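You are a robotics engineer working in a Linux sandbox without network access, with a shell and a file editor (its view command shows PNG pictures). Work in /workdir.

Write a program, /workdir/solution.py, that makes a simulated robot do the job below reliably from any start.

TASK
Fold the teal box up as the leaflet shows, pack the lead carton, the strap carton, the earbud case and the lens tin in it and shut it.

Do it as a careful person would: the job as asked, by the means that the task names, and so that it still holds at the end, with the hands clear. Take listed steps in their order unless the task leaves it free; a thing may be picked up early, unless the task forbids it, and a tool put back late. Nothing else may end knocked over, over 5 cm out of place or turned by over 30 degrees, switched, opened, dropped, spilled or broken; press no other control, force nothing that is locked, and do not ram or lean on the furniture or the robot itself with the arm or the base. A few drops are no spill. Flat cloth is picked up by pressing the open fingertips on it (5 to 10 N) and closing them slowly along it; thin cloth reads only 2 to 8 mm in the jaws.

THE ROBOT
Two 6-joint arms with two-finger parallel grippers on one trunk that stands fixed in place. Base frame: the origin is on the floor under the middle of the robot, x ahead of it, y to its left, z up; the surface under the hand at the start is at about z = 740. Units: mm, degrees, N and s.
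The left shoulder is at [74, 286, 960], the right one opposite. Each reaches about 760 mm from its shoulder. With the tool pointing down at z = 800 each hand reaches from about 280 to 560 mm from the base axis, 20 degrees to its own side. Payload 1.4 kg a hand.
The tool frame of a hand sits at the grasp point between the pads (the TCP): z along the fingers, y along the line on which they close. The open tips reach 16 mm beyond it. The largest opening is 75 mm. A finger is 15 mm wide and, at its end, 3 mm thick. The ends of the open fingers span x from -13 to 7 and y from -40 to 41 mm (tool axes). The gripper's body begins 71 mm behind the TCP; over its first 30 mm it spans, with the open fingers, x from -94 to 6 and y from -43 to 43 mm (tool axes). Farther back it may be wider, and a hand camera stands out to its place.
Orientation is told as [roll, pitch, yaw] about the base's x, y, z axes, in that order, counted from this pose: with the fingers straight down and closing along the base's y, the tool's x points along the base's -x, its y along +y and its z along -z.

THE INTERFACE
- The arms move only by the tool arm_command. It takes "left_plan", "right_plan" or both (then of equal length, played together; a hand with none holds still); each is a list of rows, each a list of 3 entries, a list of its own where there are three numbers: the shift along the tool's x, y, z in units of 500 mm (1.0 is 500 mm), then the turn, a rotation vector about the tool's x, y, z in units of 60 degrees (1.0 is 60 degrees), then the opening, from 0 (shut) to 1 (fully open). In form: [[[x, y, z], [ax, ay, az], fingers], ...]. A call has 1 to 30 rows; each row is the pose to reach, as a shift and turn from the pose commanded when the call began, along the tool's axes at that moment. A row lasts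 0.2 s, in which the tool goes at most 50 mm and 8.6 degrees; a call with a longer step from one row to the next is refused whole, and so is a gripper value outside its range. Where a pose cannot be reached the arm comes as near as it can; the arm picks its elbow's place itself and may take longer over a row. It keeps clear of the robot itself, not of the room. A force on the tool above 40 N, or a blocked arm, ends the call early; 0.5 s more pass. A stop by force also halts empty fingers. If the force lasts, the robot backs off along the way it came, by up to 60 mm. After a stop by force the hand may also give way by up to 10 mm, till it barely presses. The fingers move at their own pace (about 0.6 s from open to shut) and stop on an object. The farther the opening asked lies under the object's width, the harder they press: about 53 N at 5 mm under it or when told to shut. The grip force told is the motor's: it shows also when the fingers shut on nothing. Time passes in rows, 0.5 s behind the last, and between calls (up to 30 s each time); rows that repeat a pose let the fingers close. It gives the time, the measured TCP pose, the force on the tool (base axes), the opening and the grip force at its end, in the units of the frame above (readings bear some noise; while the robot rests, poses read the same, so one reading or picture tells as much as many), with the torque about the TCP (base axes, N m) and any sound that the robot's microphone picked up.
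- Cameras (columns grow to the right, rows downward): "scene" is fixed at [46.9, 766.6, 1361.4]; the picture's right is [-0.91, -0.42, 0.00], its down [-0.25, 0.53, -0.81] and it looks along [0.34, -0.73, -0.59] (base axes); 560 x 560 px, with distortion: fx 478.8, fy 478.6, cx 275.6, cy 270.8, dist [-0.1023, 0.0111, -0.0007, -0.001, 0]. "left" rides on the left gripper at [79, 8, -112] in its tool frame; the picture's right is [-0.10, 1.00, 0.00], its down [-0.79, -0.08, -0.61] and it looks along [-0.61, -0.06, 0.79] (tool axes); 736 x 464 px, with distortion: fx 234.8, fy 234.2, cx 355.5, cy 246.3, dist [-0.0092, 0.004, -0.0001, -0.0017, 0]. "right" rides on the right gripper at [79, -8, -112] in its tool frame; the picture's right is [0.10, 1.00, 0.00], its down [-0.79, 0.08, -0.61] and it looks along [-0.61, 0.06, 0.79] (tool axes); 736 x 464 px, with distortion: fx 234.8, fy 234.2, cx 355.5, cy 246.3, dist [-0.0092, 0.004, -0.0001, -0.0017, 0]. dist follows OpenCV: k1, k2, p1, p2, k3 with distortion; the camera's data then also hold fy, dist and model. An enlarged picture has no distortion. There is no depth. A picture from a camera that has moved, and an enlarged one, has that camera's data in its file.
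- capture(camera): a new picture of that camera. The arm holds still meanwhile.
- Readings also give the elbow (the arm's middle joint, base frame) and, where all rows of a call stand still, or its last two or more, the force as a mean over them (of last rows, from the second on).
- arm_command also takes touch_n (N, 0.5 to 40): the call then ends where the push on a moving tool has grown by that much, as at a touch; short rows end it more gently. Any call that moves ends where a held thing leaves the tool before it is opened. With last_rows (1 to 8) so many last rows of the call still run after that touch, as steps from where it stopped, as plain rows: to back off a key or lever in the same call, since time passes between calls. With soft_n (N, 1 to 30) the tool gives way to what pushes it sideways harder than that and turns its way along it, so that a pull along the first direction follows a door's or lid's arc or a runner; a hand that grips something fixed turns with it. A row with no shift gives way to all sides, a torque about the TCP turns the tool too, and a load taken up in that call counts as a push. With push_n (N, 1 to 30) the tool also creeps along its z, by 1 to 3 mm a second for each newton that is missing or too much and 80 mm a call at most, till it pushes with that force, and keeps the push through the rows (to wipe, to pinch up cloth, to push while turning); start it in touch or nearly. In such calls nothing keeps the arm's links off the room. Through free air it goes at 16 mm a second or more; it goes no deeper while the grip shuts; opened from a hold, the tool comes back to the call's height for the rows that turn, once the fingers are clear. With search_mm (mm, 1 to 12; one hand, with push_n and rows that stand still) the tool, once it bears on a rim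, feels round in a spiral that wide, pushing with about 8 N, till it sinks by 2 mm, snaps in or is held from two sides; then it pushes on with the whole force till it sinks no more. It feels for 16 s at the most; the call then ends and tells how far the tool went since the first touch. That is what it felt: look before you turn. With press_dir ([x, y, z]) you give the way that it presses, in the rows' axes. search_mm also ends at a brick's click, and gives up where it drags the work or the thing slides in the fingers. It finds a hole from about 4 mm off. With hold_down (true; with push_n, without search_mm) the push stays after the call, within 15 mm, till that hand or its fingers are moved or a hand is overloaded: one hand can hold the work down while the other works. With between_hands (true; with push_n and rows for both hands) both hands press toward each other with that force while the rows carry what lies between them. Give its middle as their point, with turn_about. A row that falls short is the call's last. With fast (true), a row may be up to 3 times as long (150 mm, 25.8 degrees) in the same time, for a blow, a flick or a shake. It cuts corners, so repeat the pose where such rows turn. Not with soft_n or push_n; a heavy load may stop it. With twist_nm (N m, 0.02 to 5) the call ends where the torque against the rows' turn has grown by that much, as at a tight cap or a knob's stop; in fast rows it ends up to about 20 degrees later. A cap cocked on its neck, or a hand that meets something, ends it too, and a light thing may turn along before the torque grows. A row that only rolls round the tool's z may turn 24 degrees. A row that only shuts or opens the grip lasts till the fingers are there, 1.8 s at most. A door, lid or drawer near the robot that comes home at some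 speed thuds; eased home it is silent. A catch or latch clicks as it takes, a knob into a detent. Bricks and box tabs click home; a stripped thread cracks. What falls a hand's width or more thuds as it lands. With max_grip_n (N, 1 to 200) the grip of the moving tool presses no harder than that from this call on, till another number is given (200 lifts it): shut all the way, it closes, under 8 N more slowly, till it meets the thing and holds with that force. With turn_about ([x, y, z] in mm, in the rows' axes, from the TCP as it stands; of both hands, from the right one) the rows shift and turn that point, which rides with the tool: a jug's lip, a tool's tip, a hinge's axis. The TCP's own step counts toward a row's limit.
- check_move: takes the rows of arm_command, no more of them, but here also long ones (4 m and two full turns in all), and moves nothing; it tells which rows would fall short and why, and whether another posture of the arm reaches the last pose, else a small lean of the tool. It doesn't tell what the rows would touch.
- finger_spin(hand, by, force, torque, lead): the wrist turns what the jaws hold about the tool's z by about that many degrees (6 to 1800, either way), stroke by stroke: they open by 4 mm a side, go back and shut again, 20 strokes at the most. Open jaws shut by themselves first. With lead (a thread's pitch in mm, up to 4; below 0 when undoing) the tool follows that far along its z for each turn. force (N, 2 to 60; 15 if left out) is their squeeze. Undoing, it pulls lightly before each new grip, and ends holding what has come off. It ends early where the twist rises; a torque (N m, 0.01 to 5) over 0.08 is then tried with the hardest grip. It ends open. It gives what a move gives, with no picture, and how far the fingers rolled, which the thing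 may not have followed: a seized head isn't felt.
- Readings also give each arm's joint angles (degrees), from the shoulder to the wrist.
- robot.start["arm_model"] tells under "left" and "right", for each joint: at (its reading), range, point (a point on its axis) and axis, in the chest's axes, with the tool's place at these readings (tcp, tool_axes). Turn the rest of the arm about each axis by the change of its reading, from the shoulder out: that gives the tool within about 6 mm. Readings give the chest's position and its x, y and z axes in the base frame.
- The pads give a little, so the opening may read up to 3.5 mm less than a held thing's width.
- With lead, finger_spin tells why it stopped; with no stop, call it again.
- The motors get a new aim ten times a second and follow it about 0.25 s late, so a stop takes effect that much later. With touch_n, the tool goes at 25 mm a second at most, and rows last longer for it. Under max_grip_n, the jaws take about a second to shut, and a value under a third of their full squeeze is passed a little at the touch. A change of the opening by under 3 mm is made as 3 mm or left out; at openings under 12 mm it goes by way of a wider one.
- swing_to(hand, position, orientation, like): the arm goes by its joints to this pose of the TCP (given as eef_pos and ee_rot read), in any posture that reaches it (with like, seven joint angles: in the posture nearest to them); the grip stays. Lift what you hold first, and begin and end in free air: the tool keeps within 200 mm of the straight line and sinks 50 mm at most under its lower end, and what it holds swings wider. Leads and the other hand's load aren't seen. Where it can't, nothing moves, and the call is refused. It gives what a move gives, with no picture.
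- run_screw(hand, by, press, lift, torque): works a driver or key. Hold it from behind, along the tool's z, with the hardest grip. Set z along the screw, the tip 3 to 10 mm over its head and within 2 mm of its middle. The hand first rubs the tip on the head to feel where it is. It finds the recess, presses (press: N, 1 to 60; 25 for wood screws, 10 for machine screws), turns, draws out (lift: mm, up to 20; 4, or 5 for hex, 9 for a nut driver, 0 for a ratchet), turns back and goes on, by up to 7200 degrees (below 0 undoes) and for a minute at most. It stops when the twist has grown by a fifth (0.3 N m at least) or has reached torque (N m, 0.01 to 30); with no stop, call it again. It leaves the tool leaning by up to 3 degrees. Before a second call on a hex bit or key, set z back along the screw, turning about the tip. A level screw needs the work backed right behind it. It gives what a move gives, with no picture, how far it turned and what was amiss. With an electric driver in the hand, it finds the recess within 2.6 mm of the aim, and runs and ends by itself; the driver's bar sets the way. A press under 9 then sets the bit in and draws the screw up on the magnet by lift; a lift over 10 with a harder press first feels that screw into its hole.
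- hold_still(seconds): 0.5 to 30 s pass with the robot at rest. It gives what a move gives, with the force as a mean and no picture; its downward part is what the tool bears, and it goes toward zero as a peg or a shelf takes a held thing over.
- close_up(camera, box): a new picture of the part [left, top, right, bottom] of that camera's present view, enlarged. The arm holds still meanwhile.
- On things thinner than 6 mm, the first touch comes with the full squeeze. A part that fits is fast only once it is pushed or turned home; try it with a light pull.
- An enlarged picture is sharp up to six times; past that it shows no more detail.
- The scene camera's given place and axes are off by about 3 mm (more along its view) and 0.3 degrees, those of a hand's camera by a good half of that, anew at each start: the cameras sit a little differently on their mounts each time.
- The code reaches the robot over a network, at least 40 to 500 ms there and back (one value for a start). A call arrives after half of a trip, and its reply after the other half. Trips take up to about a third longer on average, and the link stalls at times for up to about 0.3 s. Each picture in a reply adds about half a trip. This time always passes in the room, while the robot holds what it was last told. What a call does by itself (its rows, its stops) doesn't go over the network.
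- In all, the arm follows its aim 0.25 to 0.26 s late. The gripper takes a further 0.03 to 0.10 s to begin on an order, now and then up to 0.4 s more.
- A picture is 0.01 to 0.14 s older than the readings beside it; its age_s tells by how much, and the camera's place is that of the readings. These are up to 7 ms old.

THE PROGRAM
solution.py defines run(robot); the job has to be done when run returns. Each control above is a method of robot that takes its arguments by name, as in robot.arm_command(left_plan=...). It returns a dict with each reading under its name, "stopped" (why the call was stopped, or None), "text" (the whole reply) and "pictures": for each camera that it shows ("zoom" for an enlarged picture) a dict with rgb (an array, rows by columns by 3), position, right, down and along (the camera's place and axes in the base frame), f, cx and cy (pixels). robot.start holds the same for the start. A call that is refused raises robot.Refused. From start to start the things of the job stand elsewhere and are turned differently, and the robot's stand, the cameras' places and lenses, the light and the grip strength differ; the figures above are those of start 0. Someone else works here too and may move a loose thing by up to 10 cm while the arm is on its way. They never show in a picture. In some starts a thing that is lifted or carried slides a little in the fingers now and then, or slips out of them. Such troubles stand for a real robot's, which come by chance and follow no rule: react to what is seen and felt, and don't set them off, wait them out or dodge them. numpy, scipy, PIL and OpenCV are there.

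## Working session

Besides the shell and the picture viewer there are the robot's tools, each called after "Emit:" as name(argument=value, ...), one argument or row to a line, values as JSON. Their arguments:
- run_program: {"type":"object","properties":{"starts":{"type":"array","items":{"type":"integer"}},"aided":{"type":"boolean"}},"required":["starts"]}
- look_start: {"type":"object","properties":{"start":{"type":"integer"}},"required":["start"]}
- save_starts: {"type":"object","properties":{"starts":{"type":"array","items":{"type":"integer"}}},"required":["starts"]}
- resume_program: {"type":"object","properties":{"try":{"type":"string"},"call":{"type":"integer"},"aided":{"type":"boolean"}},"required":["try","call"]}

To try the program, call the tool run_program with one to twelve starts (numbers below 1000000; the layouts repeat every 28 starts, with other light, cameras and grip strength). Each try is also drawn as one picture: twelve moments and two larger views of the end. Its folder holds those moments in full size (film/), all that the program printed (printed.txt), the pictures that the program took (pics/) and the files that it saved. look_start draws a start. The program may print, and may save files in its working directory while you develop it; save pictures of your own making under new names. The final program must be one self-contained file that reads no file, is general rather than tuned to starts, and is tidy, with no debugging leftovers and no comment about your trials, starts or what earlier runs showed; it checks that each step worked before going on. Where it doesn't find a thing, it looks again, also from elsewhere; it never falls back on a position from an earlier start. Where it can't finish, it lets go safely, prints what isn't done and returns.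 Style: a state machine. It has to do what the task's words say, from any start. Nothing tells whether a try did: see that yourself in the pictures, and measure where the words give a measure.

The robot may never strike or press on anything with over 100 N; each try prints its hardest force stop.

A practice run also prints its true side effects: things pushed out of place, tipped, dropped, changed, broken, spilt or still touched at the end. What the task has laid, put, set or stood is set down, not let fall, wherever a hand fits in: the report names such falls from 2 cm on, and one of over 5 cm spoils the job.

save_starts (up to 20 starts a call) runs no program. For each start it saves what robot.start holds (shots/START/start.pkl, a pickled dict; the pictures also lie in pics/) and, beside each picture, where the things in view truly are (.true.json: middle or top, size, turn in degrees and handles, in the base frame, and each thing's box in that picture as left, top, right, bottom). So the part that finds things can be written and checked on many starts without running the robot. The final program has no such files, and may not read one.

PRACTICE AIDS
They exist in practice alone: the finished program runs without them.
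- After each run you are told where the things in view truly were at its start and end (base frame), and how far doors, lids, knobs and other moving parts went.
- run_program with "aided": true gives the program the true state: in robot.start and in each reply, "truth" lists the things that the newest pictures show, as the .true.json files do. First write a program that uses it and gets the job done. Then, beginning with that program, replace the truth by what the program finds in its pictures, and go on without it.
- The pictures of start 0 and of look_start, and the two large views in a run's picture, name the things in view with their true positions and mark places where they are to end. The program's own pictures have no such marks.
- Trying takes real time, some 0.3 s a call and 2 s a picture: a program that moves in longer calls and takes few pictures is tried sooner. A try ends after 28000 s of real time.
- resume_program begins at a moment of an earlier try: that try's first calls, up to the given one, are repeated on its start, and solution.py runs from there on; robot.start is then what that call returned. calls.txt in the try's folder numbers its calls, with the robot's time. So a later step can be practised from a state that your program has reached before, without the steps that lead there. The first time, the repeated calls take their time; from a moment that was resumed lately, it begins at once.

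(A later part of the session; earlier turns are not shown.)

Emit:
run_program(
  starts=[128,129,131,132,133,134,135,136,137,138,139,140],
)

```text
start 128: the program ran to its end; ended at 2368 s after 867 calls; force stops 0; side effects: none; picture: runs/133_start128/film.png
truly, at the start (base frame, mm): teal box middle [389.0, 210.0, 742.0], turned 11.0 degrees; lead carton middle [424.0, -203.0, 750.0], turned 160.0 degrees; teal box inside top [389.0, 212.0, 743.0], turned 11.0 degrees; strap carton middle [587.0, 56.0, 748.0], turned -97.0 degrees; earbud case middle [383.0, -83.0, 750.0], turned 99.0 degrees; lens tin middle [317.0, -201.0, 749.0], turned -45.0 degrees; teal box left front ear middle [289.0, 85.0, 742.0], turned to -0.0 degrees (shut 90.0, open 0.0); teal box left side middle [268.0, 186.0, 742.0], turned to -0.0 degrees (shut 90.0, open 0.0); teal box front wall middle [409.0, 109.0, 742.0], turned to 0.0 degrees (shut 90.0, open 0.0); teal box wall top middle [415.0, 79.0, 742.0], turned to -0.0 degrees (shut 90.0, open 0.0); teal box inner wall middle [421.0, 50.0, 742.0], turned to 0.0 degrees (shut 90.0, open 0.0); teal box left back ear middle [248.0, 286.0, 742.0], turned to -0.0 degrees (shut 90.0, open 0.0); teal box back wall middle [369.0, 311.0, 742.0], turned to -0.1 degrees (shut 90.0, open 0.0); teal box right front ear middle [530.0, 133.0, 742.0], turned to -0.0 degrees (shut 90.0, open 0.0); teal box right side middle [510.0, 234.0, 742.0], turned to -0.0 degrees (shut 90.0, open 0.0); teal box left lid wing middle [239.0, 388.0, 741.0], turned to 0.0 degrees (shut 90.0, open 0.0)
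truly, at the end (base frame, mm): teal box middle [401.0, -38.0, 741.0], turned 0.0 degrees; lead carton middle [443.0, -64.0, 753.0], turned 180.0 degrees; teal box inside top [401.0, -36.0, 743.0], turned 0.0 degrees; strap carton middle [360.0, -63.0, 751.0], turned 180.0 degrees; earbud case middle [360.0, -7.0, 753.0], turned -1.0 degrees; lens tin middle [449.0, -2.0, 752.0], turned 102.0 degrees
truly, parts that move: teal box left front ear turns from 90 (shut) to 0 (open) degrees: -0 at the start, -73.7 to 151.6 on the way, 89.6 at the end; teal box left side turns from 90 (shut) to 0 (open) degrees: -0 at the start, -0 to 159.7 on the way, 89.7 at the end; teal box front wall turns from 90 (shut) to 0 (open) degrees: 0 at the start, -3.3 to 90.6 on the way, 89.5 at the end; teal box wall top turns from 90 (shut) to 0 (open) degrees: -0 at the start, -0.2 to 88.3 on the way, 84.7 at the end; teal box inner wall turns from 90 (shut) to 0 (open) degrees: 0 at the start, 0 to 135.5 on the way, 94.5 at the end; teal box left back ear turns from 90 (shut) to 0 (open) degrees: -0 at the start, -73.7 to 151.8 on the way, 89.5 at the end; teal box back wall turns from 90 (shut) to 0 (open) degrees: -0.1 at the start, -8.4 to 90.5 on the way, 87.7 at the end; teal box right front ear turns from 90 (shut) to 0 (open) degrees: -0 at the start, -39.8 to 151.8 on the way, 89.6 at the end
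The box is folded, packed and shut.

start 129: the program ran to its end; ended at 2434 s after 885 calls; force stops 1, the hardest at 40 N; side effects: none; picture: runs/133_start129/film.png
truly, at the start (base frame, mm): teal box middle [465.0, 149.0, 741.0], turned 31.0 degrees; lead carton middle [382.0, -224.0, 750.0], turned -108.0 degrees; teal box inside top [464.0, 151.0, 743.0], turned 31.0 degrees; strap carton middle [477.0, -112.0, 748.0], turned 139.0 degrees; earbud case middle [574.0, -110.0, 750.0], turned 10.0 degrees; lens tin middle [650.0, -168.0, 749.0], turned -102.0 degrees; yellow lead middle [437.0, -485.0, 742.0]; teal box left back ear middle [307.0, 175.0, 741.0], turned to 0.0 degrees (shut 90.0, open 0.0); teal box left side middle [359.0, 86.0, 741.0], turned to 0.0 degrees (shut 90.0, open 0.0); teal box left lid wing middle [264.0, 268.0, 741.0], turned to 0.0 degrees (shut 90.0, open 0.0); teal box left front ear middle [411.0, -2.0, 741.0], turned to -0.0 degrees (shut 90.0, open 0.0); teal box back wall middle [412.0, 238.0, 741.0], turned to -0.0 degrees (shut 90.0, open 0.0); large yellow plug middle [558.0, -509.0, 744.0], turned -90.0 degrees; small red plug middle [557.0, -571.0, 744.0], turned -90.0 degrees; small yellow plug middle [557.0, -461.0, 744.0], turned -90.0 degrees; teal box lid middle [362.0, 322.0, 741.0], turned to -0.0 degrees (shut 90.0, open 0.0)
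truly, at the end (base frame, mm): teal box middle [427.0, -26.0, 741.0], turned 2.0 degrees; lead carton middle [474.0, -49.0, 753.0], turned -178.0 degrees; earbud case middle [386.0, 1.0, 753.0], turned 2.0 degrees
truly, parts that move: teal box left back ear turns from 90 (shut) to 0 (open) degrees: 0 at the start, -30 to 150.8 on the way, 89.5 at the end; teal box left side turns from 90 (shut) to 0 (open) degrees: 0 at the start, 0 to 148.9 on the way, 89.8 at the end; teal box left lid wing turns from 90 (shut) to 0 (open) degrees: 0 at the start, 0 to 151.3 on the way, 88.7 at the end; teal box left front ear turns from 90 (shut) to 0 (open) degrees: -0 at the start, -29.6 to 151.1 on the way, 89.6 at the end; teal box back wall turns from 90 (shut) to 0 (open) degrees: -0 at the start, -1.6 to 90.5 on the way, 87.7 at the end; teal box lid turns from 90 (shut) to 0 (open) degrees: -0 at the start, -0.7 to 94.9 on the way, 94.9 at the end; teal box front wall turns from 90 (shut) to 0 (open) degrees: -0 at the start, -1.3 to 90.6 on the way, 89.5 at the end; teal box right back ear turns from 90 (shut) to 0 (open) degrees: 0 at the start, -33 to 151.1 on the way, 89.5 at the end
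Trouble in 'fold the near side wall': a move ended early: stopped in row 16 (left hand): the force on the tool passed its limit at 40 N (the readings are from after the stop); the commanded pose is now the measured one.
The box is folded, packed and shut.

start 131: the program ran to its end; ended at 2470 s after 894 calls; force stops 1, the hardest at 40 N; side effects: none; picture: runs/133_start131/film.png
truly, at the start (base frame, mm): teal box middle [423.0, 229.0, 741.0], turned 1.0 degrees; lead carton middle [386.0, -80.0, 750.0], turned 45.0 degrees; teal box inside top [423.0, 231.0, 743.0], turned 1.0 degrees; strap carton middle [631.0, -160.0, 748.0], turned -58.0 degrees; earbud case middle [598.0, -39.0, 750.0], turned -107.0 degrees; lens tin middle [547.0, -162.0, 749.0], turned -83.0 degrees; teal box left side middle [299.0, 227.0, 741.0], turned to -0.0 degrees (shut 90.0, open 0.0); teal box left front ear middle [302.0, 124.0, 741.0], turned to -0.0 degrees (shut 90.0, open 0.0); teal box front wall middle [425.0, 126.0, 741.0], turned to -0.0 degrees (shut 90.0, open 0.0); teal box wall top middle [425.0, 96.0, 741.0], turned to -0.0 degrees (shut 90.0, open 0.0); teal box left back ear middle [298.0, 329.0, 741.0], turned to 0.0 degrees (shut 90.0, open 0.0); teal box back wall middle [421.0, 332.0, 741.0], turned to -0.0 degrees (shut 90.0, open 0.0); yellow lead middle [437.0, -385.0, 742.0]; teal box inner wall middle [426.0, 66.0, 741.0], turned to -0.0 degrees (shut 90.0, open 0.0); teal box right side middle [546.0, 231.0, 741.0], turned to 0.0 degrees (shut 90.0, open 0.0); teal box right front ear middle [548.0, 129.0, 741.0], turned to -0.0 degrees (shut 90.0, open 0.0)
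truly, at the end (base frame, mm): teal box middle [416.0, -48.0, 741.0], turned -2.0 degrees; lead carton middle [461.0, -77.0, 753.0], turned -3.0 degrees; teal box inside top [416.0, -46.0, 743.0], turned -2.0 degrees; strap carton middle [374.0, -75.0, 751.0], turned 178.0 degrees; earbud case middle [378.0, -18.0, 753.0], turned 176.0 degrees; lens tin middle [467.0, -16.0, 752.0], turned 8.0 degrees
truly, parts that move: teal box left side turns from 90 (shut) to 0 (open) degrees: -0 at the start, -0 to 161.9 on the way, 90.1 at the end; teal box left front ear turns from 90 (shut) to 0 (open) degrees: -0 at the start, -75.5 to 151.2 on the way, 89.6 at the end; teal box front wall turns from 90 (shut) to 0 (open) degrees: -0 at the start, -3.5 to 90.7 on the way, 89.5 at the end; teal box wall top turns from 90 (shut) to 0 (open) degrees: -0 at the start, -0.2 to 88.1 on the way, 85 at the end; teal box left back ear turns from 90 (shut) to 0 (open) degrees: 0 at the start, -75.8 to 151 on the way, 89.5 at the end; teal box back wall turns from 90 (shut) to 0 (open) degrees: -0 at the start, -10.2 to 90.5 on the way, 87.8 at the end; teal box inner wall turns from 90 (shut) to 0 (open) degrees: -0 at the start, -0.1 to 136.4 on the way, 94.5 at the end; teal box right side turns from 90 (shut) to 0 (open) degrees: 0 at the start, 0 to 149.7 on the way, 89.7 at the end
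Trouble in 'fold the far side wall': a move ended early: stopped in row 16 (left hand): the force on the tool passed its limit at 40 N (the readings are from after the stop); the commanded pose is now the measured one.
Trouble in 'fold the front wall': the right hand has lost what it held.
The box is folded, packed and shut.

start 132: the program ran to its end; ended at 2468 s after 928 calls; force stops 0; side effects: none; picture: runs/133_start132/film.png
truly, at the start (base frame, mm): teal box middle [411.0, 226.0, 741.0], turned 19.0 degrees; lead carton middle [393.0, -41.0, 750.0], turned 77.0 degrees; teal box inside top [410.0, 228.0, 743.0], turned 19.0 degrees; strap carton middle [267.0, -40.0, 748.0], turned -106.0 degrees; earbud case middle [511.0, -18.0, 750.0], turned 95.0 degrees; lens tin middle [330.0, -183.0, 749.0], turned 6.0 degrees; teal box left side middle [294.0, 187.0, 741.0], turned to 0.0 degrees (shut 90.0, open 0.0); teal box left front ear middle [327.0, 90.0, 741.0], turned to -0.0 degrees (shut 90.0, open 0.0); teal box left back ear middle [261.0, 284.0, 741.0], turned to 0.0 degrees (shut 90.0, open 0.0); teal box front wall middle [444.0, 129.0, 741.0], turned to -0.0 degrees (shut 90.0, open 0.0); teal box back wall middle [377.0, 324.0, 741.0], turned to -0.0 degrees (shut 90.0, open 0.0); teal box wall top middle [454.0, 100.0, 741.0], turned to -0.0 degrees (shut 90.0, open 0.0); teal box inner wall middle [463.0, 73.0, 741.0], turned to -0.0 degrees (shut 90.0, open 0.0); teal box right side middle [527.0, 266.0, 741.0], turned to 0.0 degrees (shut 90.0, open 0.0); teal box left lid wing middle [239.0, 384.0, 741.0], turned to 0.0 degrees (shut 90.0, open 0.0); teal box lid middle [346.0, 417.0, 741.0], turned to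 0.0 degrees (shut 90.0, open 0.0)
truly, at the end (base frame, mm): teal box middle [451.0, -56.0, 741.0], turned -9.0 degrees; lead carton middle [485.0, -94.0, 753.0], turned -9.0 degrees; teal box inside top [451.0, -54.0, 743.0], turned -9.0 degrees; strap carton middle [401.0, -83.0, 751.0], turned 171.0 degrees; earbud case middle [410.0, -23.0, 753.0], turned -8.0 degrees; lens tin middle [499.0, -33.0, 752.0], turned 133.0 degrees
truly, parts that move: teal box left side turns from 90 (shut) to 0 (open) degrees: 0 at the start, 0 to 151.6 on the way, 89.7 at the end; teal box left front ear turns from 90 (shut) to 0 (open) degrees: -0 at the start, -39.3 to 151.5 on the way, 89.6 at the end; teal box left back ear turns from 90 (shut) to 0 (open) degrees: 0 at the start, -39.6 to 150.5 on the way, 89.6 at the end; teal box front wall turns from 90 (shut) to 0 (open) degrees: -0 at the start, -2.3 to 90.6 on the way, 89.5 at the end; teal box back wall turns from 90 (shut) to 0 (open) degrees: -0 at the start, -2.3 to 90.5 on the way, 87.7 at the end; teal box wall top turns from 90 (shut) to 0 (open) degrees: -0 at the start, -0.2 to 88 on the way, 84.4 at the end; teal box inner wall turns from 90 (shut) to 0 (open) degrees: -0 at the start, -0 to 123.3 on the way, 95 at the end; teal box right side turns from 90 (shut) to 0 (open) degrees: 0 at the start, 0 to 147.4 on the way, 89.7 at the end
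The box is folded, packed and shut.

start 133: the program ran to its end; ended at 2319 s after 843 calls; force stops 0; side effects: none; picture: runs/133_start133/film.png
truly, at the start (base frame, mm): teal box middle [425.0, 74.0, 742.0], turned -12.0 degrees; lead carton middle [290.0, -280.0, 750.0], turned 10.0 degrees; teal box inside top [426.0, 76.0, 743.0], turned -12.0 degrees; strap carton middle [261.0, -156.0, 748.0], turned -124.0 degrees; earbud case middle [482.0, -197.0, 750.0], turned -115.0 degrees; lens tin middle [395.0, -191.0, 749.0], turned 164.0 degrees; teal box left side middle [305.0, 98.0, 742.0], turned to -0.0 degrees (shut 90.0, open 0.0); teal box left front ear middle [284.0, -2.0, 742.0], turned to -0.0 degrees (shut 90.0, open 0.0); teal box left back ear middle [325.0, 199.0, 742.0], turned to -0.0 degrees (shut 90.0, open 0.0); teal box inner wall middle [393.0, -85.0, 742.0], turned to 0.0 degrees (shut 90.0, open 0.0); teal box front wall middle [405.0, -27.0, 742.0], turned to 0.0 degrees (shut 90.0, open 0.0); teal box back wall middle [446.0, 175.0, 742.0], turned to -0.1 degrees (shut 90.0, open 0.0); teal box wall top middle [399.0, -57.0, 742.0], turned to -0.0 degrees (shut 90.0, open 0.0); teal box left lid wing middle [356.0, 297.0, 741.0], turned to -0.0 degrees (shut 90.0, open 0.0); teal box lid middle [466.0, 271.0, 741.0], turned to 0.1 degrees (shut 90.0, open 0.0); teal box right side middle [546.0, 49.0, 742.0], turned to -0.0 degrees (shut 90.0, open 0.0)
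truly, at the end (base frame, mm): teal box middle [423.0, -62.0, 741.0], turned 2.0 degrees; lead carton middle [466.0, -88.0, 753.0], turned 2.0 degrees; teal box inside top [422.0, -61.0, 743.0], turned 2.0 degrees; strap carton middle [384.0, -94.0, 751.0], turned -178.0 degrees; earbud case middle [378.0, -37.0, 753.0], turned -178.0 degrees; lens tin middle [464.0, -29.0, 752.0], turned -2.0 degrees
truly, parts that move: teal box left side turns from 90 (shut) to 0 (open) degrees: -0 at the start, -0 to 155 on the way, 89.7 at the end; teal box left front ear turns from 90 (shut) to 0 (open) degrees: -0 at the start, -50.7 to 151.4 on the way, 89.6 at the end; teal box left back ear turns from 90 (shut) to 0 (open) degrees: -0 at the start, -51 to 151.3 on the way, 89.5 at the end; teal box inner wall turns from 90 (shut) to 0 (open) degrees: 0 at the start, -0.1 to 127.9 on the way, 93.5 at the end; teal box front wall turns from 90 (shut) to 0 (open) degrees: 0 at the start, -2.8 to 90.6 on the way, 89.5 at the end; teal box back wall turns from 90 (shut) to 0 (open) degrees: -0.1 at the start, -5.1 to 90.5 on the way, 87.7 at the end; teal box wall top turns from 90 (shut) to 0 (open) degrees: -0 at the start, -0.2 to 88.4 on the way, 85.7 at the end; teal box left lid wing turns from 90 (shut) to 0 (open) degrees: -0 at the start, -0 to 150.8 on the way, 88.6 at the end
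The box is folded, packed and shut.

start 134: the program ran to its end; ended at 2415 s after 859 calls; force stops 1, the hardest at 40 N; side effects: none; picture: runs/133_start134/film.png
truly, at the start (base frame, mm): teal box middle [392.0, 174.0, 741.0], turned -23.0 degrees; lead carton middle [337.0, -11.0, 753.0], turned -56.0 degrees; teal box inside top [393.0, 175.0, 743.0], turned -23.0 degrees; strap carton middle [495.0, -51.0, 748.0], turned -72.0 degrees; earbud case middle [593.0, -161.0, 750.0], turned 179.0 degrees; lens tin middle [449.0, -156.0, 749.0], turned 119.0 degrees; teal box left front ear middle [239.0, 127.0, 742.0], turned to -0.0 degrees (shut 90.0, open 0.0); teal box wall top middle [340.0, 51.0, 741.0], turned to -0.0 degrees (shut 90.0, open 0.0); teal box front wall middle [352.0, 79.0, 741.0], turned to -0.0 degrees (shut 90.0, open 0.0); teal box inner wall middle [329.0, 24.0, 741.0], turned to -0.0 degrees (shut 90.0, open 0.0); teal box left side middle [279.0, 222.0, 741.0], turned to -0.0 degrees (shut 90.0, open 0.0); yellow lead middle [387.0, -385.0, 742.0]; teal box right front ear middle [465.0, 31.0, 742.0], turned to -0.0 degrees (shut 90.0, open 0.0); teal box left back ear middle [319.0, 316.0, 741.0], turned to 0.0 degrees (shut 90.0, open 0.0); teal box right side middle [506.0, 125.0, 741.0], turned to -0.0 degrees (shut 90.0, open 0.0); teal box back wall middle [433.0, 269.0, 741.0], turned to 0.0 degrees (shut 90.0, open 0.0)
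truly, at the end (base frame, mm): teal box middle [421.0, -45.0, 741.0], turned -1.0 degrees; lead carton middle [468.0, -72.0, 753.0], turned -2.0 degrees; teal box inside top [421.0, -43.0, 743.0], turned -1.0 degrees; strap carton middle [377.0, -72.0, 751.0], turned 0.0 degrees; earbud case middle [383.0, -14.0, 753.0], turned 179.0 degrees; lens tin middle [470.0, -11.0, 752.0], turned -119.0 degrees
truly, parts that move: teal box left front ear turns from 90 (shut) to 0 (open) degrees: -0 at the start, -42.9 to 151.4 on the way, 89.6 at the end; teal box wall top turns from 90 (shut) to 0 (open) degrees: -0 at the start, -0.2 to 87.4 on the way, 84.9 at the end; teal box front wall turns from 90 (shut) to 0 (open) degrees: -0 at the start, -0.3 to 90.6 on the way, 89.5 at the end; teal box inner wall turns from 90 (shut) to 0 (open) degrees: -0 at the start, -0.1 to 132.7 on the way, 94.3 at the end; teal box left side turns from 90 (shut) to 0 (open) degrees: -0 at the start, -0 to 152.7 on the way, 89.8 at the end; teal box right front ear turns from 90 (shut) to 0 (open) degrees: -0 at the start, -22.9 to 150.5 on the way, 89.6 at the end; teal box left back ear turns from 90 (shut) to 0 (open) degrees: 0 at the start, -43.2 to 150.4 on the way, 89.5 at the end; teal box right side turns from 90 (shut) to 0 (open) degrees: -0 at the start, -0 to 146.4 on the way, 89.7 at the end
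Trouble in 'fold the far side wall': a move ended early: stopped in row 1 (left hand): the force on the tool passed its limit at 40 N (the readings are from after the stop); the commanded pose is now the measured one.
The box is folded, packed and shut.

start 135: the program ran to its end; ended at 2257 s after 787 calls; force stops 0; side effects: none; picture: runs/133_start135/film.png
truly, at the start (base frame, mm): teal box middle [429.0, 115.0, 741.0], turned 12.0 degrees; lead carton middle [562.0, -315.0, 750.0], turned -177.0 degrees; teal box inside top [429.0, 117.0, 743.0], turned 12.0 degrees; strap carton middle [545.0, -232.0, 748.0], turned -99.0 degrees; earbud case middle [680.0, -118.0, 750.0], turned 106.0 degrees; lens tin middle [376.0, -247.0, 749.0], turned 146.0 degrees; teal box left side middle [308.0, 89.0, 741.0], turned to -0.0 degrees (shut 90.0, open 0.0); teal box left front ear middle [330.0, -11.0, 741.0], turned to -0.0 degrees (shut 90.0, open 0.0); teal box left back ear middle [287.0, 189.0, 741.0], turned to 0.0 degrees (shut 90.0, open 0.0); teal box front wall middle [451.0, 14.0, 741.0], turned to -0.0 degrees (shut 90.0, open 0.0); teal box back wall middle [407.0, 216.0, 741.0], turned to -0.0 degrees (shut 90.0, open 0.0); teal box left lid wing middle [276.0, 291.0, 741.0], turned to 0.0 degrees (shut 90.0, open 0.0); teal box wall top middle [457.0, -15.0, 741.0], turned to -0.0 degrees (shut 90.0, open 0.0); teal box inner wall middle [463.0, -44.0, 741.0], turned to -0.0 degrees (shut 90.0, open 0.0); teal box lid middle [386.0, 312.0, 741.0], turned to -0.0 degrees (shut 90.0, open 0.0); teal box right side middle [549.0, 141.0, 741.0], turned to 0.0 degrees (shut 90.0, open 0.0)
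truly, at the end (base frame, mm): teal box middle [424.0, -42.0, 741.0], turned 2.0 degrees
truly, parts that move: teal box left side turns from 90 (shut) to 0 (open) degrees: -0 at the start, -0 to 160.4 on the way, 89.7 at the end; teal box left front ear turns from 90 (shut) to 0 (open) degrees: -0 at the start, -75.9 to 151.6 on the way, 89.6 at the end; teal box left back ear turns from 90 (shut) to 0 (open) degrees: 0 at the start, -75.9 to 151.9 on the way, 89.5 at the end; teal box front wall turns from 90 (shut) to 0 (open) degrees: -0 at the start, -3 to 90.6 on the way, 89.5 at the end; teal box back wall turns from 90 (shut) to 0 (open) degrees: -0 at the start, -8.1 to 90.5 on the way, 87.8 at the end; teal box left lid wing turns from 90 (shut) to 0 (open) degrees: 0 at the start, 0 to 151.2 on the way, 88.5 at the end; teal box wall top turns from 90 (shut) to 0 (open) degrees: -0 at the start, -0.2 to 87.4 on the way, 84.2 at the end; teal box inner wall turns from 90 (shut) to 0 (open) degrees: -0 at the start, -0 to 137.3 on the way, 95 at the end
The box is folded, packed and shut.

start 136: the program ran to its end; ended at 2323 s after 887 calls; force stops 0; side effects: none; picture: runs/133_start136/film.png
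truly, at the start (base frame, mm): teal box middle [366.0, 320.0, 741.0], turned 29.0 degrees; lead carton middle [277.0, 42.0, 750.0], turned 108.0 degrees; teal box inside top [365.0, 322.0, 743.0], turned 29.0 degrees; strap carton middle [373.0, 11.0, 748.0], turned -166.0 degrees; earbud case middle [499.0, 28.0, 750.0], turned -11.0 degrees; lens tin middle [347.0, -156.0, 749.0], turned -60.0 degrees; teal box left side middle [258.0, 261.0, 741.0], turned to 0.0 degrees (shut 90.0, open 0.0); teal box back wall middle [316.0, 411.0, 741.0], turned to -0.0 degrees (shut 90.0, open 0.0); teal box left back ear middle [209.0, 351.0, 741.0], turned to 0.0 degrees (shut 90.0, open 0.0); teal box front wall middle [415.0, 230.0, 741.0], turned to -0.0 degrees (shut 90.0, open 0.0); teal box left front ear middle [307.0, 171.0, 741.0], turned to -0.0 degrees (shut 90.0, open 0.0); teal box wall top middle [430.0, 203.0, 741.0], turned to -0.0 degrees (shut 90.0, open 0.0); teal box right side middle [474.0, 379.0, 741.0], turned to 0.0 degrees (shut 90.0, open 0.0); teal box right back ear middle [425.0, 469.0, 741.0], turned to 0.0 degrees (shut 90.0, open 0.0); teal box inner wall middle [444.0, 178.0, 741.0], turned to -0.0 degrees (shut 90.0, open 0.0); teal box lid middle [269.0, 497.0, 741.0], turned to -0.0 degrees (shut 90.0, open 0.0)
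truly, at the end (base frame, mm): teal box middle [439.0, -45.0, 741.0], turned 0.0 degrees; lead carton middle [480.0, -70.0, 753.0], turned 0.0 degrees; teal box inside top [439.0, -43.0, 743.0], turned 0.0 degrees; strap carton middle [392.0, -73.0, 751.0], turned 180.0 degrees; earbud case middle [400.0, -18.0, 753.0], turned -1.0 degrees; lens tin middle [483.0, -11.0, 752.0], turned 59.0 degrees
truly, parts that move: teal box left side turns from 90 (shut) to 0 (open) degrees: 0 at the start, 0 to 151.1 on the way, 89.7 at the end; teal box back wall turns from 90 (shut) to 0 (open) degrees: -0 at the start, -3.3 to 90.5 on the way, 87.8 at the end; teal box left back ear turns from 90 (shut) to 0 (open) degrees: 0 at the start, -37.7 to 150.2 on the way, 89.5 at the end; teal box front wall turns from 90 (shut) to 0 (open) degrees: -0 at the start, -0.8 to 90.6 on the way, 89.5 at the end; teal box left front ear turns from 90 (shut) to 0 (open) degrees: -0 at the start, -37.4 to 151 on the way, 89.6 at the end; teal box wall top turns from 90 (shut) to 0 (open) degrees: -0 at the start, -0.2 to 88.5 on the way, 85.5 at the end; teal box right side turns from 90 (shut) to 0 (open) degrees: 0 at the start, 0 to 149.2 on the way, 89.1 at the end; teal box right back ear turns from 90 (shut) to 0 (open) degrees: 0 at the start, -31 to 151.8 on the way, 89.5 at the end
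The box is folded, packed and shut.

start 137: the program ran to its end; ended at 2219 s after 786 calls; force stops 1, the hardest at 40 N; side effects: none; picture: runs/133_start137/film.png
truly, at the start (base frame, mm): teal box middle [491.0, 51.0, 741.0], turned 2.0 degrees; lead carton middle [540.0, -238.0, 750.0], turned -154.0 degrees; teal box inside top [491.0, 53.0, 743.0], turned 2.0 degrees; strap carton middle [730.0, -163.0, 748.0], turned -172.0 degrees; earbud case middle [435.0, -252.0, 750.0], turned -78.0 degrees; lens tin middle [680.0, -246.0, 749.0], turned -39.0 degrees; teal box left side middle [368.0, 47.0, 741.0], turned to 0.0 degrees (shut 90.0, open 0.0); teal box left back ear middle [364.0, 150.0, 741.0], turned to 0.0 degrees (shut 90.0, open 0.0); teal box left front ear middle [371.0, -55.0, 741.0], turned to -0.0 degrees (shut 90.0, open 0.0); teal box left lid wing middle [372.0, 252.0, 741.0], turned to 0.0 degrees (shut 90.0, open 0.0); teal box back wall middle [487.0, 154.0, 741.0], turned to -0.0 degrees (shut 90.0, open 0.0); teal box inner wall middle [496.0, -112.0, 741.0], turned to -0.0 degrees (shut 90.0, open 0.0); teal box front wall middle [494.0, -52.0, 741.0], turned to -0.0 degrees (shut 90.0, open 0.0); teal box lid middle [484.0, 252.0, 741.0], turned to 0.0 degrees (shut 90.0, open 0.0); teal box wall top middle [495.0, -82.0, 741.0], turned to -0.0 degrees (shut 90.0, open 0.0); teal box right side middle [614.0, 55.0, 741.0], turned to 0.0 degrees (shut 90.0, open 0.0)
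truly, at the end (base frame, mm): teal box middle [400.0, 26.0, 741.0], turned -7.0 degrees; lead carton middle [468.0, -274.0, 750.0], turned -165.0 degrees; teal box inside top [400.0, 28.0, 743.0], turned -7.0 degrees; strap carton middle [730.0, -163.0, 748.0], turned -172.0 degrees; earbud case middle [391.0, -252.0, 750.0], turned -178.0 degrees; lens tin middle [680.0, -246.0, 749.0], turned -39.0 degrees
truly, parts that move: teal box left side turns from 90 (shut) to 0 (open) degrees: 0 at the start, 0 to 157.3 on the way, 91 at the end; teal box left back ear turns from 90 (shut) to 0 (open) degrees: 0 at the start, -58.2 to 151.8 on the way, 88.7 at the end; teal box left front ear turns from 90 (shut) to 0 (open) degrees: -0 at the start, -58 to 151 on the way, 88.7 at the end; teal box left lid wing turns from 90 (shut) to 0 (open) degrees: 0 at the start, 0 to 151.3 on the way, 88.9 at the end; teal box back wall turns from 90 (shut) to 0 (open) degrees: -0 at the start, -8.9 to 90.5 on the way, 38.8 at the end; teal box inner wall turns from 90 (shut) to 0 (open) degrees: -0 at the start, -0.1 to 133.6 on the way, 58.8 at the end; teal box front wall turns from 90 (shut) to 0 (open) degrees: -0 at the start, -2.7 to 90.6 on the way, 52.1 at the end; teal box lid turns from 90 (shut) to 0 (open) degrees: 0 at the start, -0.9 to 20.3 on the way, 6.3 at the end
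Trouble in 'fold the far side wall': a move ended early: stopped in row 1 (left hand): the force on the tool passed its limit at 40 N (the readings are from after the stop); the commanded pose is now the measured one.
Trouble in 'lock the front wall': the right hand has lost what it held.
Trouble in 'lock the front wall': the inner wall has not come in over the ears.
Trouble in 'lock the front wall': the inner wall has not come in over the ears.
Trouble in 'lock the front wall': the inner wall has not come in over the ears.
Trouble in 'lock the front wall': the inner wall has not come in over the ears.
Trouble in 'lock the front wall': the inner wall has not come in over the ears.
Trouble in 'lock the front wall': the inner wall has not come in over the ears.
Not done: lock the front wall, crease the back wall, raise the back wall, fold the near wing, fold the far wing, fold the flap, pack the things, shut the lid.

start 138: the program ran to its end; ended at 2461 s after 906 calls; force stops 0; side effects: none; picture: runs/133_start138/film.png
truly, at the start (base frame, mm): teal box middle [451.0, 101.0, 741.0], turned 1.0 degrees; lead carton middle [348.0, -240.0, 750.0], turned 31.0 degrees; teal box inside top [451.0, 102.0, 743.0], turned 1.0 degrees; strap carton middle [307.0, -84.0, 748.0], turned 18.0 degrees; earbud case middle [502.0, -375.0, 750.0], turned 60.0 degrees; lens tin middle [497.0, -198.0, 749.0], turned 52.0 degrees; teal box left side middle [328.0, 98.0, 741.0], turned to 0.0 degrees (shut 90.0, open 0.0); teal box left front ear middle [331.0, -5.0, 741.0], turned to -0.0 degrees (shut 90.0, open 0.0); teal box left back ear middle [326.0, 200.0, 741.0], turned to 0.0 degrees (shut 90.0, open 0.0); teal box front wall middle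 [454.0, -3.0, 741.0], turned to -0.0 degrees (shut 90.0, open 0.0); teal box wall top middle [455.0, -32.0, 741.0], turned to -0.0 degrees (shut 90.0, open 0.0); teal box inner wall middle [455.0, -62.0, 741.0], turned to -0.0 degrees (shut 90.0, open 0.0); teal box back wall middle [449.0, 204.0, 741.0], turned to -0.0 degrees (shut 90.0, open 0.0); teal box left lid wing middle [334.0, 302.0, 741.0], turned to 0.0 degrees (shut 90.0, open 0.0); teal box lid middle [446.0, 302.0, 741.0], turned to 0.0 degrees (shut 90.0, open 0.0); teal box right side middle [574.0, 104.0, 741.0], turned to 0.0 degrees (shut 90.0, open 0.0)
truly, at the end (base frame, mm): teal box middle [420.0, -32.0, 741.0], turned 1.0 degrees; lead carton middle [465.0, -60.0, 753.0], turned 0.0 degrees; teal box inside top [420.0, -30.0, 743.0], turned 1.0 degrees; strap carton middle [377.0, -63.0, 751.0], turned 3.0 degrees; earbud case middle [379.0, -5.0, 753.0], turned 179.0 degrees; lens tin middle [465.0, 4.0, 752.0], turned -136.0 degrees
truly, parts that move: teal box left side turns from 90 (shut) to 0 (open) degrees: 0 at the start, 0 to 151.4 on the way, 89.7 at the end; teal box left front ear turns from 90 (shut) to 0 (open) degrees: -0 at the start, -38.4 to 151.2 on the way, 89.6 at the end; teal box left back ear turns from 90 (shut) to 0 (open) degrees: 0 at the start, -38.7 to 150.7 on the way, 89.5 at the end; teal box front wall turns from 90 (shut) to 0 (open) degrees: -0 at the start, -1.9 to 90.6 on the way, 89.5 at the end; teal box wall top turns from 90 (shut) to 0 (open) degrees: -0 at the start, -0.2 to 88.8 on the way, 85.5 at the end; teal box inner wall turns from 90 (shut) to 0 (open) degrees: -0 at the start, -0 to 126.3 on the way, 93.7 at the end; teal box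 back wall turns from 90 (shut) to 0 (open) degrees: -0 at the start, -2.3 to 90.5 on the way, 87.8 at the end; teal box left lid wing turns from 90 (shut) to 0 (open) degrees: 0 at the start, 0 to 151.2 on the way, 88.7 at the end
Trouble in 'pack the things': the right hand has lost what it held.
Trouble in 'pack the things': the right hand does not see the box as expected.
Trouble in 'pack the things': the right hand has lost what it held.
The box is folded, packed and shut.

start 139: the program ran to its end; ended at 2328 s after 829 calls; force stops 0; side effects: none; picture: runs/133_start139/film.png
truly, at the start (base frame, mm): teal box middle [482.0, 164.0, 741.0], turned 12.0 degrees; lead carton middle [419.0, -257.0, 750.0], turned -150.0 degrees; teal box inside top [482.0, 166.0, 743.0], turned 12.0 degrees; strap carton middle [392.0, -153.0, 748.0], turned -25.0 degrees; earbud case middle [418.0, -351.0, 750.0], turned 172.0 degrees; lens tin middle [536.0, -148.0, 749.0], turned 54.0 degrees; teal box left side middle [362.0, 138.0, 741.0], turned to 0.0 degrees (shut 90.0, open 0.0); teal box left front ear middle [384.0, 38.0, 741.0], turned to -0.0 degrees (shut 90.0, open 0.0); yellow lead middle [387.0, -485.0, 742.0]; small yellow plug middle [507.0, -461.0, 744.0], turned -90.0 degrees; teal box left back ear middle [340.0, 238.0, 741.0], turned to 0.0 degrees (shut 90.0, open 0.0); large yellow plug middle [508.0, -509.0, 744.0], turned -90.0 degrees; teal box front wall middle [504.0, 63.0, 741.0], turned to -0.0 degrees (shut 90.0, open 0.0); teal box inner wall middle [516.0, 5.0, 741.0], turned to -0.0 degrees (shut 90.0, open 0.0); teal box wall top middle [510.0, 34.0, 741.0], turned to -0.0 degrees (shut 90.0, open 0.0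); teal box left lid wing middle [329.0, 340.0, 741.0], turned to 0.0 degrees (shut 90.0, open 0.0)
truly, at the end (base frame, mm): teal box middle [426.0, -44.0, 741.0], turned -1.0 degrees; lead carton middle [471.0, -71.0, 753.0], turned 177.0 degrees; teal box inside top [426.0, -42.0, 743.0], turned -1.0 degrees; strap carton middle [383.0, -74.0, 751.0], turned 0.0 degrees; earbud case middle [380.0, -15.0, 753.0], turned 178.0 degrees; lens tin middle [466.0, -9.0, 752.0], turned -133.0 degrees
truly, parts that move: teal box left side turns from 90 (shut) to 0 (open) degrees: 0 at the start, 0 to 151 on the way, 89.7 at the end; teal box left front ear turns from 90 (shut) to 0 (open) degrees: -0 at the start, -37.1 to 151.4 on the way, 89.6 at the end; teal box left back ear turns from 90 (shut) to 0 (open) degrees: 0 at the start, -37.5 to 151 on the way, 89.5 at the end; teal box front wall turns from 90 (shut) to 0 (open) degrees: -0 at the start, -1.6 to 90.6 on the way, 89.5 at the end; teal box inner wall turns from 90 (shut) to 0 (open) degrees: -0 at the start, -0.1 to 122.9 on the way, 94.5 at the end; teal box wall top turns from 90 (shut) to 0 (open) degrees: -0 at the start, -0.2 to 88.4 on the way, 84.9 at the end; teal box left lid wing turns from 90 (shut) to 0 (open) degrees: 0 at the start, 0 to 151.1 on the way, 88.1 at the end; teal box right front ear turns from 90 (shut) to 0 (open) degrees: -0 at the start, -42.4 to 152 on the way, 89.6 at the end
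Trouble in 'lock the front wall': the inner wall has not come in over the ears.
The box is folded, packed and shut.

start 140: the program ran to its end; ended at 2493 s after 894 calls; force stops 1, the hardest at 40 N; side effects: none; picture: runs/133_start140/film.png
truly, at the start (base frame, mm): teal box middle [411.0, 96.0, 741.0], turned 8.0 degrees; lead carton middle [417.0, -174.0, 750.0], turned 153.0 degrees; teal box inside top [411.0, 98.0, 743.0], turned 8.0 degrees; strap carton middle [302.0, -185.0, 748.0], turned 4.0 degrees; earbud case middle [382.0, -249.0, 750.0], turned 7.0 degrees; lens tin middle [555.0, -209.0, 749.0], turned -145.0 degrees; teal box left side middle [289.0, 79.0, 741.0], turned to 0.0 degrees (shut 90.0, open 0.0); teal box left back ear middle [275.0, 181.0, 741.0], turned to 0.0 degrees (shut 90.0, open 0.0); teal box left front ear middle [303.0, -22.0, 741.0], turned to -0.0 degrees (shut 90.0, open 0.0); teal box inner wall middle [434.0, -65.0, 741.0], turned to -0.0 degrees (shut 90.0, open 0.0); teal box back wall middle [397.0, 199.0, 741.0], turned to -0.0 degrees (shut 90.0, open 0.0); teal box front wall middle [425.0, -6.0, 741.0], turned to -0.0 degrees (shut 90.0, open 0.0); teal box wall top middle [429.0, -36.0, 741.0], turned to -0.0 degrees (shut 90.0, open 0.0); teal box left lid wing middle [271.0, 283.0, 741.0], turned to 0.0 degrees (shut 90.0, open 0.0); yellow lead middle [387.0, -485.0, 742.0]; teal box lid middle [383.0, 296.0, 741.0], turned to 0.0 degrees (shut 90.0, open 0.0)
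truly, at the end (base frame, mm): teal box middle [435.0, -46.0, 741.0], turned -1.0 degrees; lead carton middle [479.0, -72.0, 753.0], turned 179.0 degrees; teal box inside top [435.0, -44.0, 743.0], turned -1.0 degrees; strap carton middle [392.0, -73.0, 751.0], turned 2.0 degrees; earbud case middle [396.0, -17.0, 753.0], turned -2.0 degrees; lens tin middle [479.0, -11.0, 752.0], turned -80.0 degrees
truly, parts that move: teal box left side turns from 90 (shut) to 0 (open) degrees: 0 at the start, 0 to 148.5 on the way, 89.8 at the end; teal box left back ear turns from 90 (shut) to 0 (open) degrees: 0 at the start, -28.4 to 150.8 on the way, 89.5 at the end; teal box left front ear turns from 90 (shut) to 0 (open) degrees: -0 at the start, -28.1 to 151.9 on the way, 89.6 at the end; teal box inner wall turns from 90 (shut) to 0 (open) degrees: -0 at the start, -0 to 123.1 on the way, 93.2 at the end; teal box back wall turns from 90 (shut) to 0 (open) degrees: -0 at the start, -1.1 to 90.5 on the way, 87.8 at the end; teal box front wall turns from 90 (shut) to 0 (open) degrees: -0 at the start, -1.9 to 90.6 on the way, 89.5 at the end; teal box wall top turns from 90 (shut) to 0 (open) degrees: -0 at the start, -0.2 to 88.8 on the way, 86 at the end; teal box left lid wing turns from 90 (shut) to 0 (open) degrees: 0 at the start, 0 to 151.3 on the way, 88.8 at the end
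Trouble in 'fold the near side wall': a move ended early: stopped in row 18 (left hand): the force on the tool passed its limit at 40 N (the readings are from after the stop); the commanded pose is now the measured one.
The box is folded, packed and shut.
```

```bash
cd /workdir; cat tmp/d3.txt | grep -c " ok"; grep -v " ok" tmp/d3.txt | head -20; ls runs/133_start137/pics | grep png | tail -150 | tr '\n' ' '; cat dev/pics.py
```

```text
48
200 4 291 FAIL ('fold the near side wall', 'fold_side/clear_way/put_aside/pick_up/pick_up', 'a finger has come down on something beside the lead carton')x8 (array([ 0.7, -0.6,  0.4,  0.9,  2. ,  1.1]), array([-0.6, -1.2,  0. , -2.1,  2.3, -6.3]), array([449., 119., 740.]), 9)
211 15 316 FAIL ('fold the near side wall', 'fold_side/clear_way/put_aside', 'there is no room for the earbud case')x8 (array([-2.6, -0.3, -0.4,  1.2,  1.2, -5.1]), array([ 1.9,  0.4, -1.9, -0.4,  0.8,  0.7]), array([500., 229., 740.]), -14)
218 22 242 FAIL ('fold the near side wall', 'fold_side/clear_way/put_aside/pick_up/pick_up', 'a finger has come down on something beside the lead carton')x8 (array([ 2.4, -0.9,  1.8,  0.3,  0.4, -0.4]), array([ 1.6, -1.3, -0.6, -2.6,  2. , -4.2]), array([382., 176., 740.]), -22)
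220 24 151 FAIL ('fold the near side wall', 'fold_side/clear_way/put_aside/pick_up/pick_up', 'a finger has come down on something beside the earbud case')x8 (array([-0.6, -0.6,  1.4, -0.6,  3.6,  0.6]), array([ 3. ,  0.4, -2.5,  1.1,  1.6,  0.4]), array([385., 323., 740.]), 30)
228 4 295 FAIL ('fold the near side wall', 'fold_side/clear_way/put_aside/pick_up/pick_up', 'a finger has come down on something beside the earbud case')x8 (array([ 1.2,  0.1,  1. , -0.7,  2.9,  4.4]), array([-0.6, -1.2, -0.6,  6.2, -0.9, -1. ]), array([454., 137., 740.]), 9)
233 9 303 FAIL ('fold the near side wall', 'fold_side/clear_way/put_aside/pick_up/pick_up', 'a finger has come down on something beside the strap carton')x8 (array([ 3. ,  0.5,  2.8,  4.5, -0.7,  3. ]), array([-0.4, -0.3, -1.6, -4.2,  0.1,  2.5]), array([459.,  30., 740.]), 13)
241 17 297 FAIL ('fold the near side wall', 'fold_side/clear_way/put_aside/pick_up/pick_up', 'a finger has come down on something beside the lead carton')x8 (array([-3.1,  0.6,  2.4,  1.7, -0.7, -0.7]), array([ 2.2, -1.5,  0.1, -0. , -0.1,  3.8]), array([480., 138., 740.]), 33)
255 3 243 FAIL ('fold the far wing', 'fold_wing/present/clear_way', "the things do not get out of the box's way")x2 ('pack the things', 'pack/pack_one/put_aside/pick_up/pick_up', 'a finger has come down on something beside the lens tin')x8 (array([ 1.6, -0.9,  1.4, -3.7,  1.6,  1.4]), array([-0.4, -1.2,  2.5, -7. ,  4.6,  1.1]), array([421., -41., 740.]), 1)
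081_scene.png 082_zoom.png 086_left.png 103_left.png 107_left.png 124_left.png 129_left.png 145_left.png 149_scene.png 150_zoom.png 154_left.png 157_zoom.png 160_left.png 171_scene.png 172_zoom.png 175_left.png 193_scene.png 194_zoom.png 198_left.png 200_zoom.png 204_left.png 219_left.png 223_left.png 235_left.png 239_scene.png 240_zoom.png 243_left.png 246_zoom.png 249_left.png 260_scene.png 261_zoom.png 262_scene.png 263_zoom.png 266_left.png 270_right.png 278_left.png 293_scene.png 294_zoom.png 297_left.png 299_zoom.png 300_scene.png 301_zoom.png 304_left.png 308_right.png 316_left.png 331_scene.png 332_zoom.png 335_left.png 337_zoom.png 340_left.png 351_scene.png 352_zoom.png 353_scene.png 354_zoom.png 357_right.png 361_left.png 367_right.png 380_right.png 394_scene.png 395_zoom.png 398_right.png 400_zoom.png 403_left.png 413_scene.png 414_zoom.png 415_scene.png 416_zoom.png 419_right.png 423_left.png 429_right.png 444_scene.png 445_zoom.png 448_right.png 450_zoom.png 453_right.png 468_right.png 471_left.png 478_right.png 493_scene.png 494_zoom.png 497_right.png 499_zoom.png 502_right.png 506_left.png 513_right.png 532_scene.png 533_zoom.png 536_right.png 538_zoom.png 541_left.png 552_scene.png 553_zoom.png 556_right.png 558_zoom.png 561_right.png 581_scene.png 582_zoom.png 585_right.png 587_zoom.png 590_right.png 613_scene.png 614_zoom.png 617_right.png 619_zoom.png 622_right.png 626_right.png 629_right.png 643_scene.png 644_zoom.png 647_right.png 649_zoom.png 652_right.png 656_left.png 666_scene.png 667_zoom.png 670_left.png 676_right.png 690_scene.png 691_zoom.png 694_right.png 696_zoom.png 699_left.png 705_right.png 719_scene.png 720_zoom.png 723_right.png 725_zoom.png 728_left.png 734_right.png 748_scene.png 749_zoom.png 752_right.png 754_zoom.png 757_left.png 763_right.png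 777_scene.png 778_zoom.png 781_right.png 783_zoom.png 786_left.png 792_right.png 806_scene.png 807_zoom.png 810_right.png 812_zoom.png 815_left.png 821_right.png 835_scene.png 836_zoom.png 839_right.png """python3 dev/pics.py run start first last [step] : contact sheet of the program's own pictures"""
import sys,glob,cv2,numpy as np,os
d=f'/workdir/runs/{int(sys.argv[1]):03d}_start{sys.argv[2]}/pics/'; fs=sorted(f for f in os.listdir(d) if f.endswith('png') and not f.startswith('000'))
fs=[f for f in fs if int(sys.argv[3])<=int(f.split('_')[0])<=int(sys.argv[4])][::int(sys.argv[5]) if len(sys.argv)>5 else 1]
H=int(os.environ.get('H',390)); ims=[]
for f in fs[:12]:
    im=((cv2.imread(d+f)/255.)**.8*255).astype(np.uint8); im=cv2.resize(im,(int(im.shape[1]*H/im.shape[0]),H),interpolation=cv2.INTER_AREA); cv2.putText(im,f,(4,16),0,.55,(0,255,255),2); ims.append(im)
rows=[[]]
for im in ims:
    if sum(i.shape[1] for i in rows[-1])+im.shape[1]>1600: rows.append([])
    rows[-1].append(im)
rows=[np.hstack(r) for r in rows]; W=max(r.shape[1] for r in rows)
cv2.imwrite('/workdir/tmp/a.png',np.vstack([np.pad(r,((0,0),(0,W-r.shape[1]),(0,0))) for r in rows])); print(len(fs))
```

View /workdir/runs/133_start137/film.png

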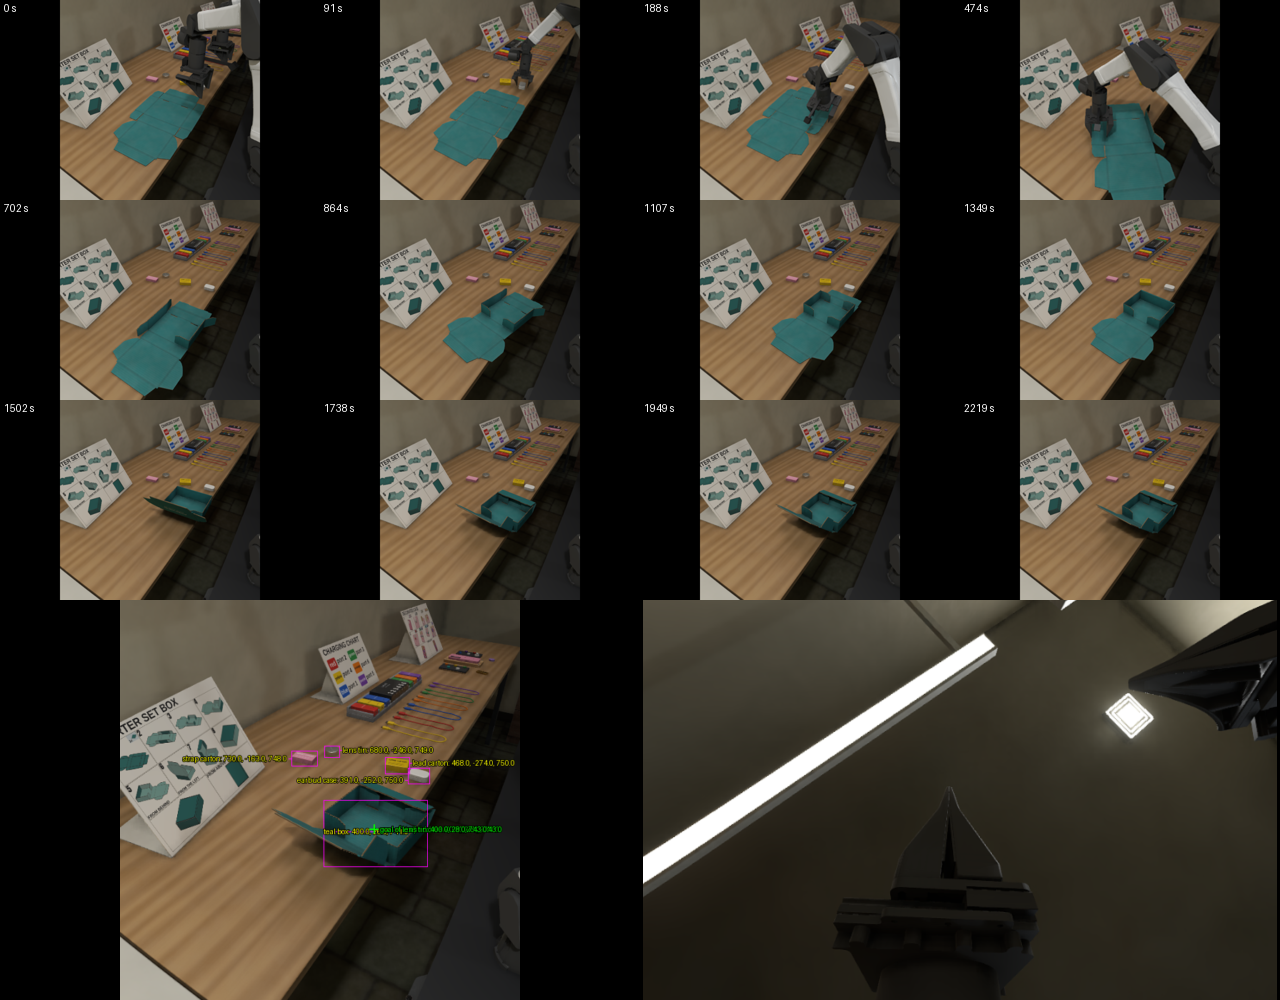

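```bash
cd /workdir && H=390 python3 dev/pics.py 133 137 585 652; sed -n 555,640p runs/133_start137/calls.txt | tr '\n' ';'
```

```text
15
555 1575.0 s arm_command;556 1577.8 s arm_command;557 1579.0 s arm_command;558 1585.4 s arm_command;559 1585.6 s capture;560 1586.5 s close_up;561 1599.6 s arm_command;562 1600.4 s arm_command;563 1600.5 s capture;564 1614.3 s arm_command;565 1614.3 s close_up;566 1622.4 s arm_command;567 1623.2 s arm_command;568 1623.2 s capture;569 1630.4 s arm_command;570 1637.0 s arm_command;571 1638.2 s arm_command;572 1638.2 s capture;573 1639.4 s arm_command;574 1640.4 s arm_command;575 1640.5 s capture;576 1642.4 s arm_command;577 1643.4 s arm_command;578 1645.2 s arm_command;579 1646.5 s arm_command;580 1649.0 s arm_command;581 1650.3 s arm_command;582 1651.9 s arm_command;583 1653.9 s arm_command;584 1659.5 s arm_command;585 1660.3 s swing_to;586 1661.7 s arm_command;587 1662.5 s arm_command;588 1663.2 s swing_to;589 1663.3 s capture;590 1664.0 s close_up;591 1681.1 s arm_command;592 1681.8 s arm_command;593 1681.9 s capture;594 1696.3 s arm_command;595 1696.3 s close_up;596 1704.0 s arm_command;597 1704.8 s arm_command;598 1704.8 s capture;599 1712.5 s arm_command;600 1718.4 s arm_command;601 1719.4 s arm_command;602 1719.4 s capture;603 1721.1 s arm_command;604 1722.1 s arm_command;605 1723.5 s arm_command;606 1727.3 s arm_command;607 1728.3 s arm_command;608 1729.7 s arm_command;609 1730.9 s arm_command;610 1732.1 s arm_command;611 1737.8 s arm_command;612 1737.9 s capture;613 1738.2 s close_up;614 1744.0 s arm_command;615 1744.8 s arm_command;616 1744.9 s capture;617 1746.7 s arm_command;618 1749.5 s arm_command;619 1750.2 s arm_command;620 1755.5 s arm_command;621 1756.7 s arm_command;622 1756.7 s capture;623 1758.0 s arm_command;624 1759.0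 s arm_command;625 1764.1 s arm_command;626 1765.3 s arm_command;627 1767.1 s arm_command;628 1768.8 s arm_command;629 1775.5 s arm_command;630 1777.3 s arm_command;631 1778.1 s swing_to;632 1779.9 s arm_command;633 1782.2 s arm_command;634 1787.2 s arm_command;635 1787.9 s swing_to;636 1788.0 s capture;637 1788.5 s close_up;638 1805.0 s arm_command;639 1805.8 s arm_command;640 1805.8 s capture;
```

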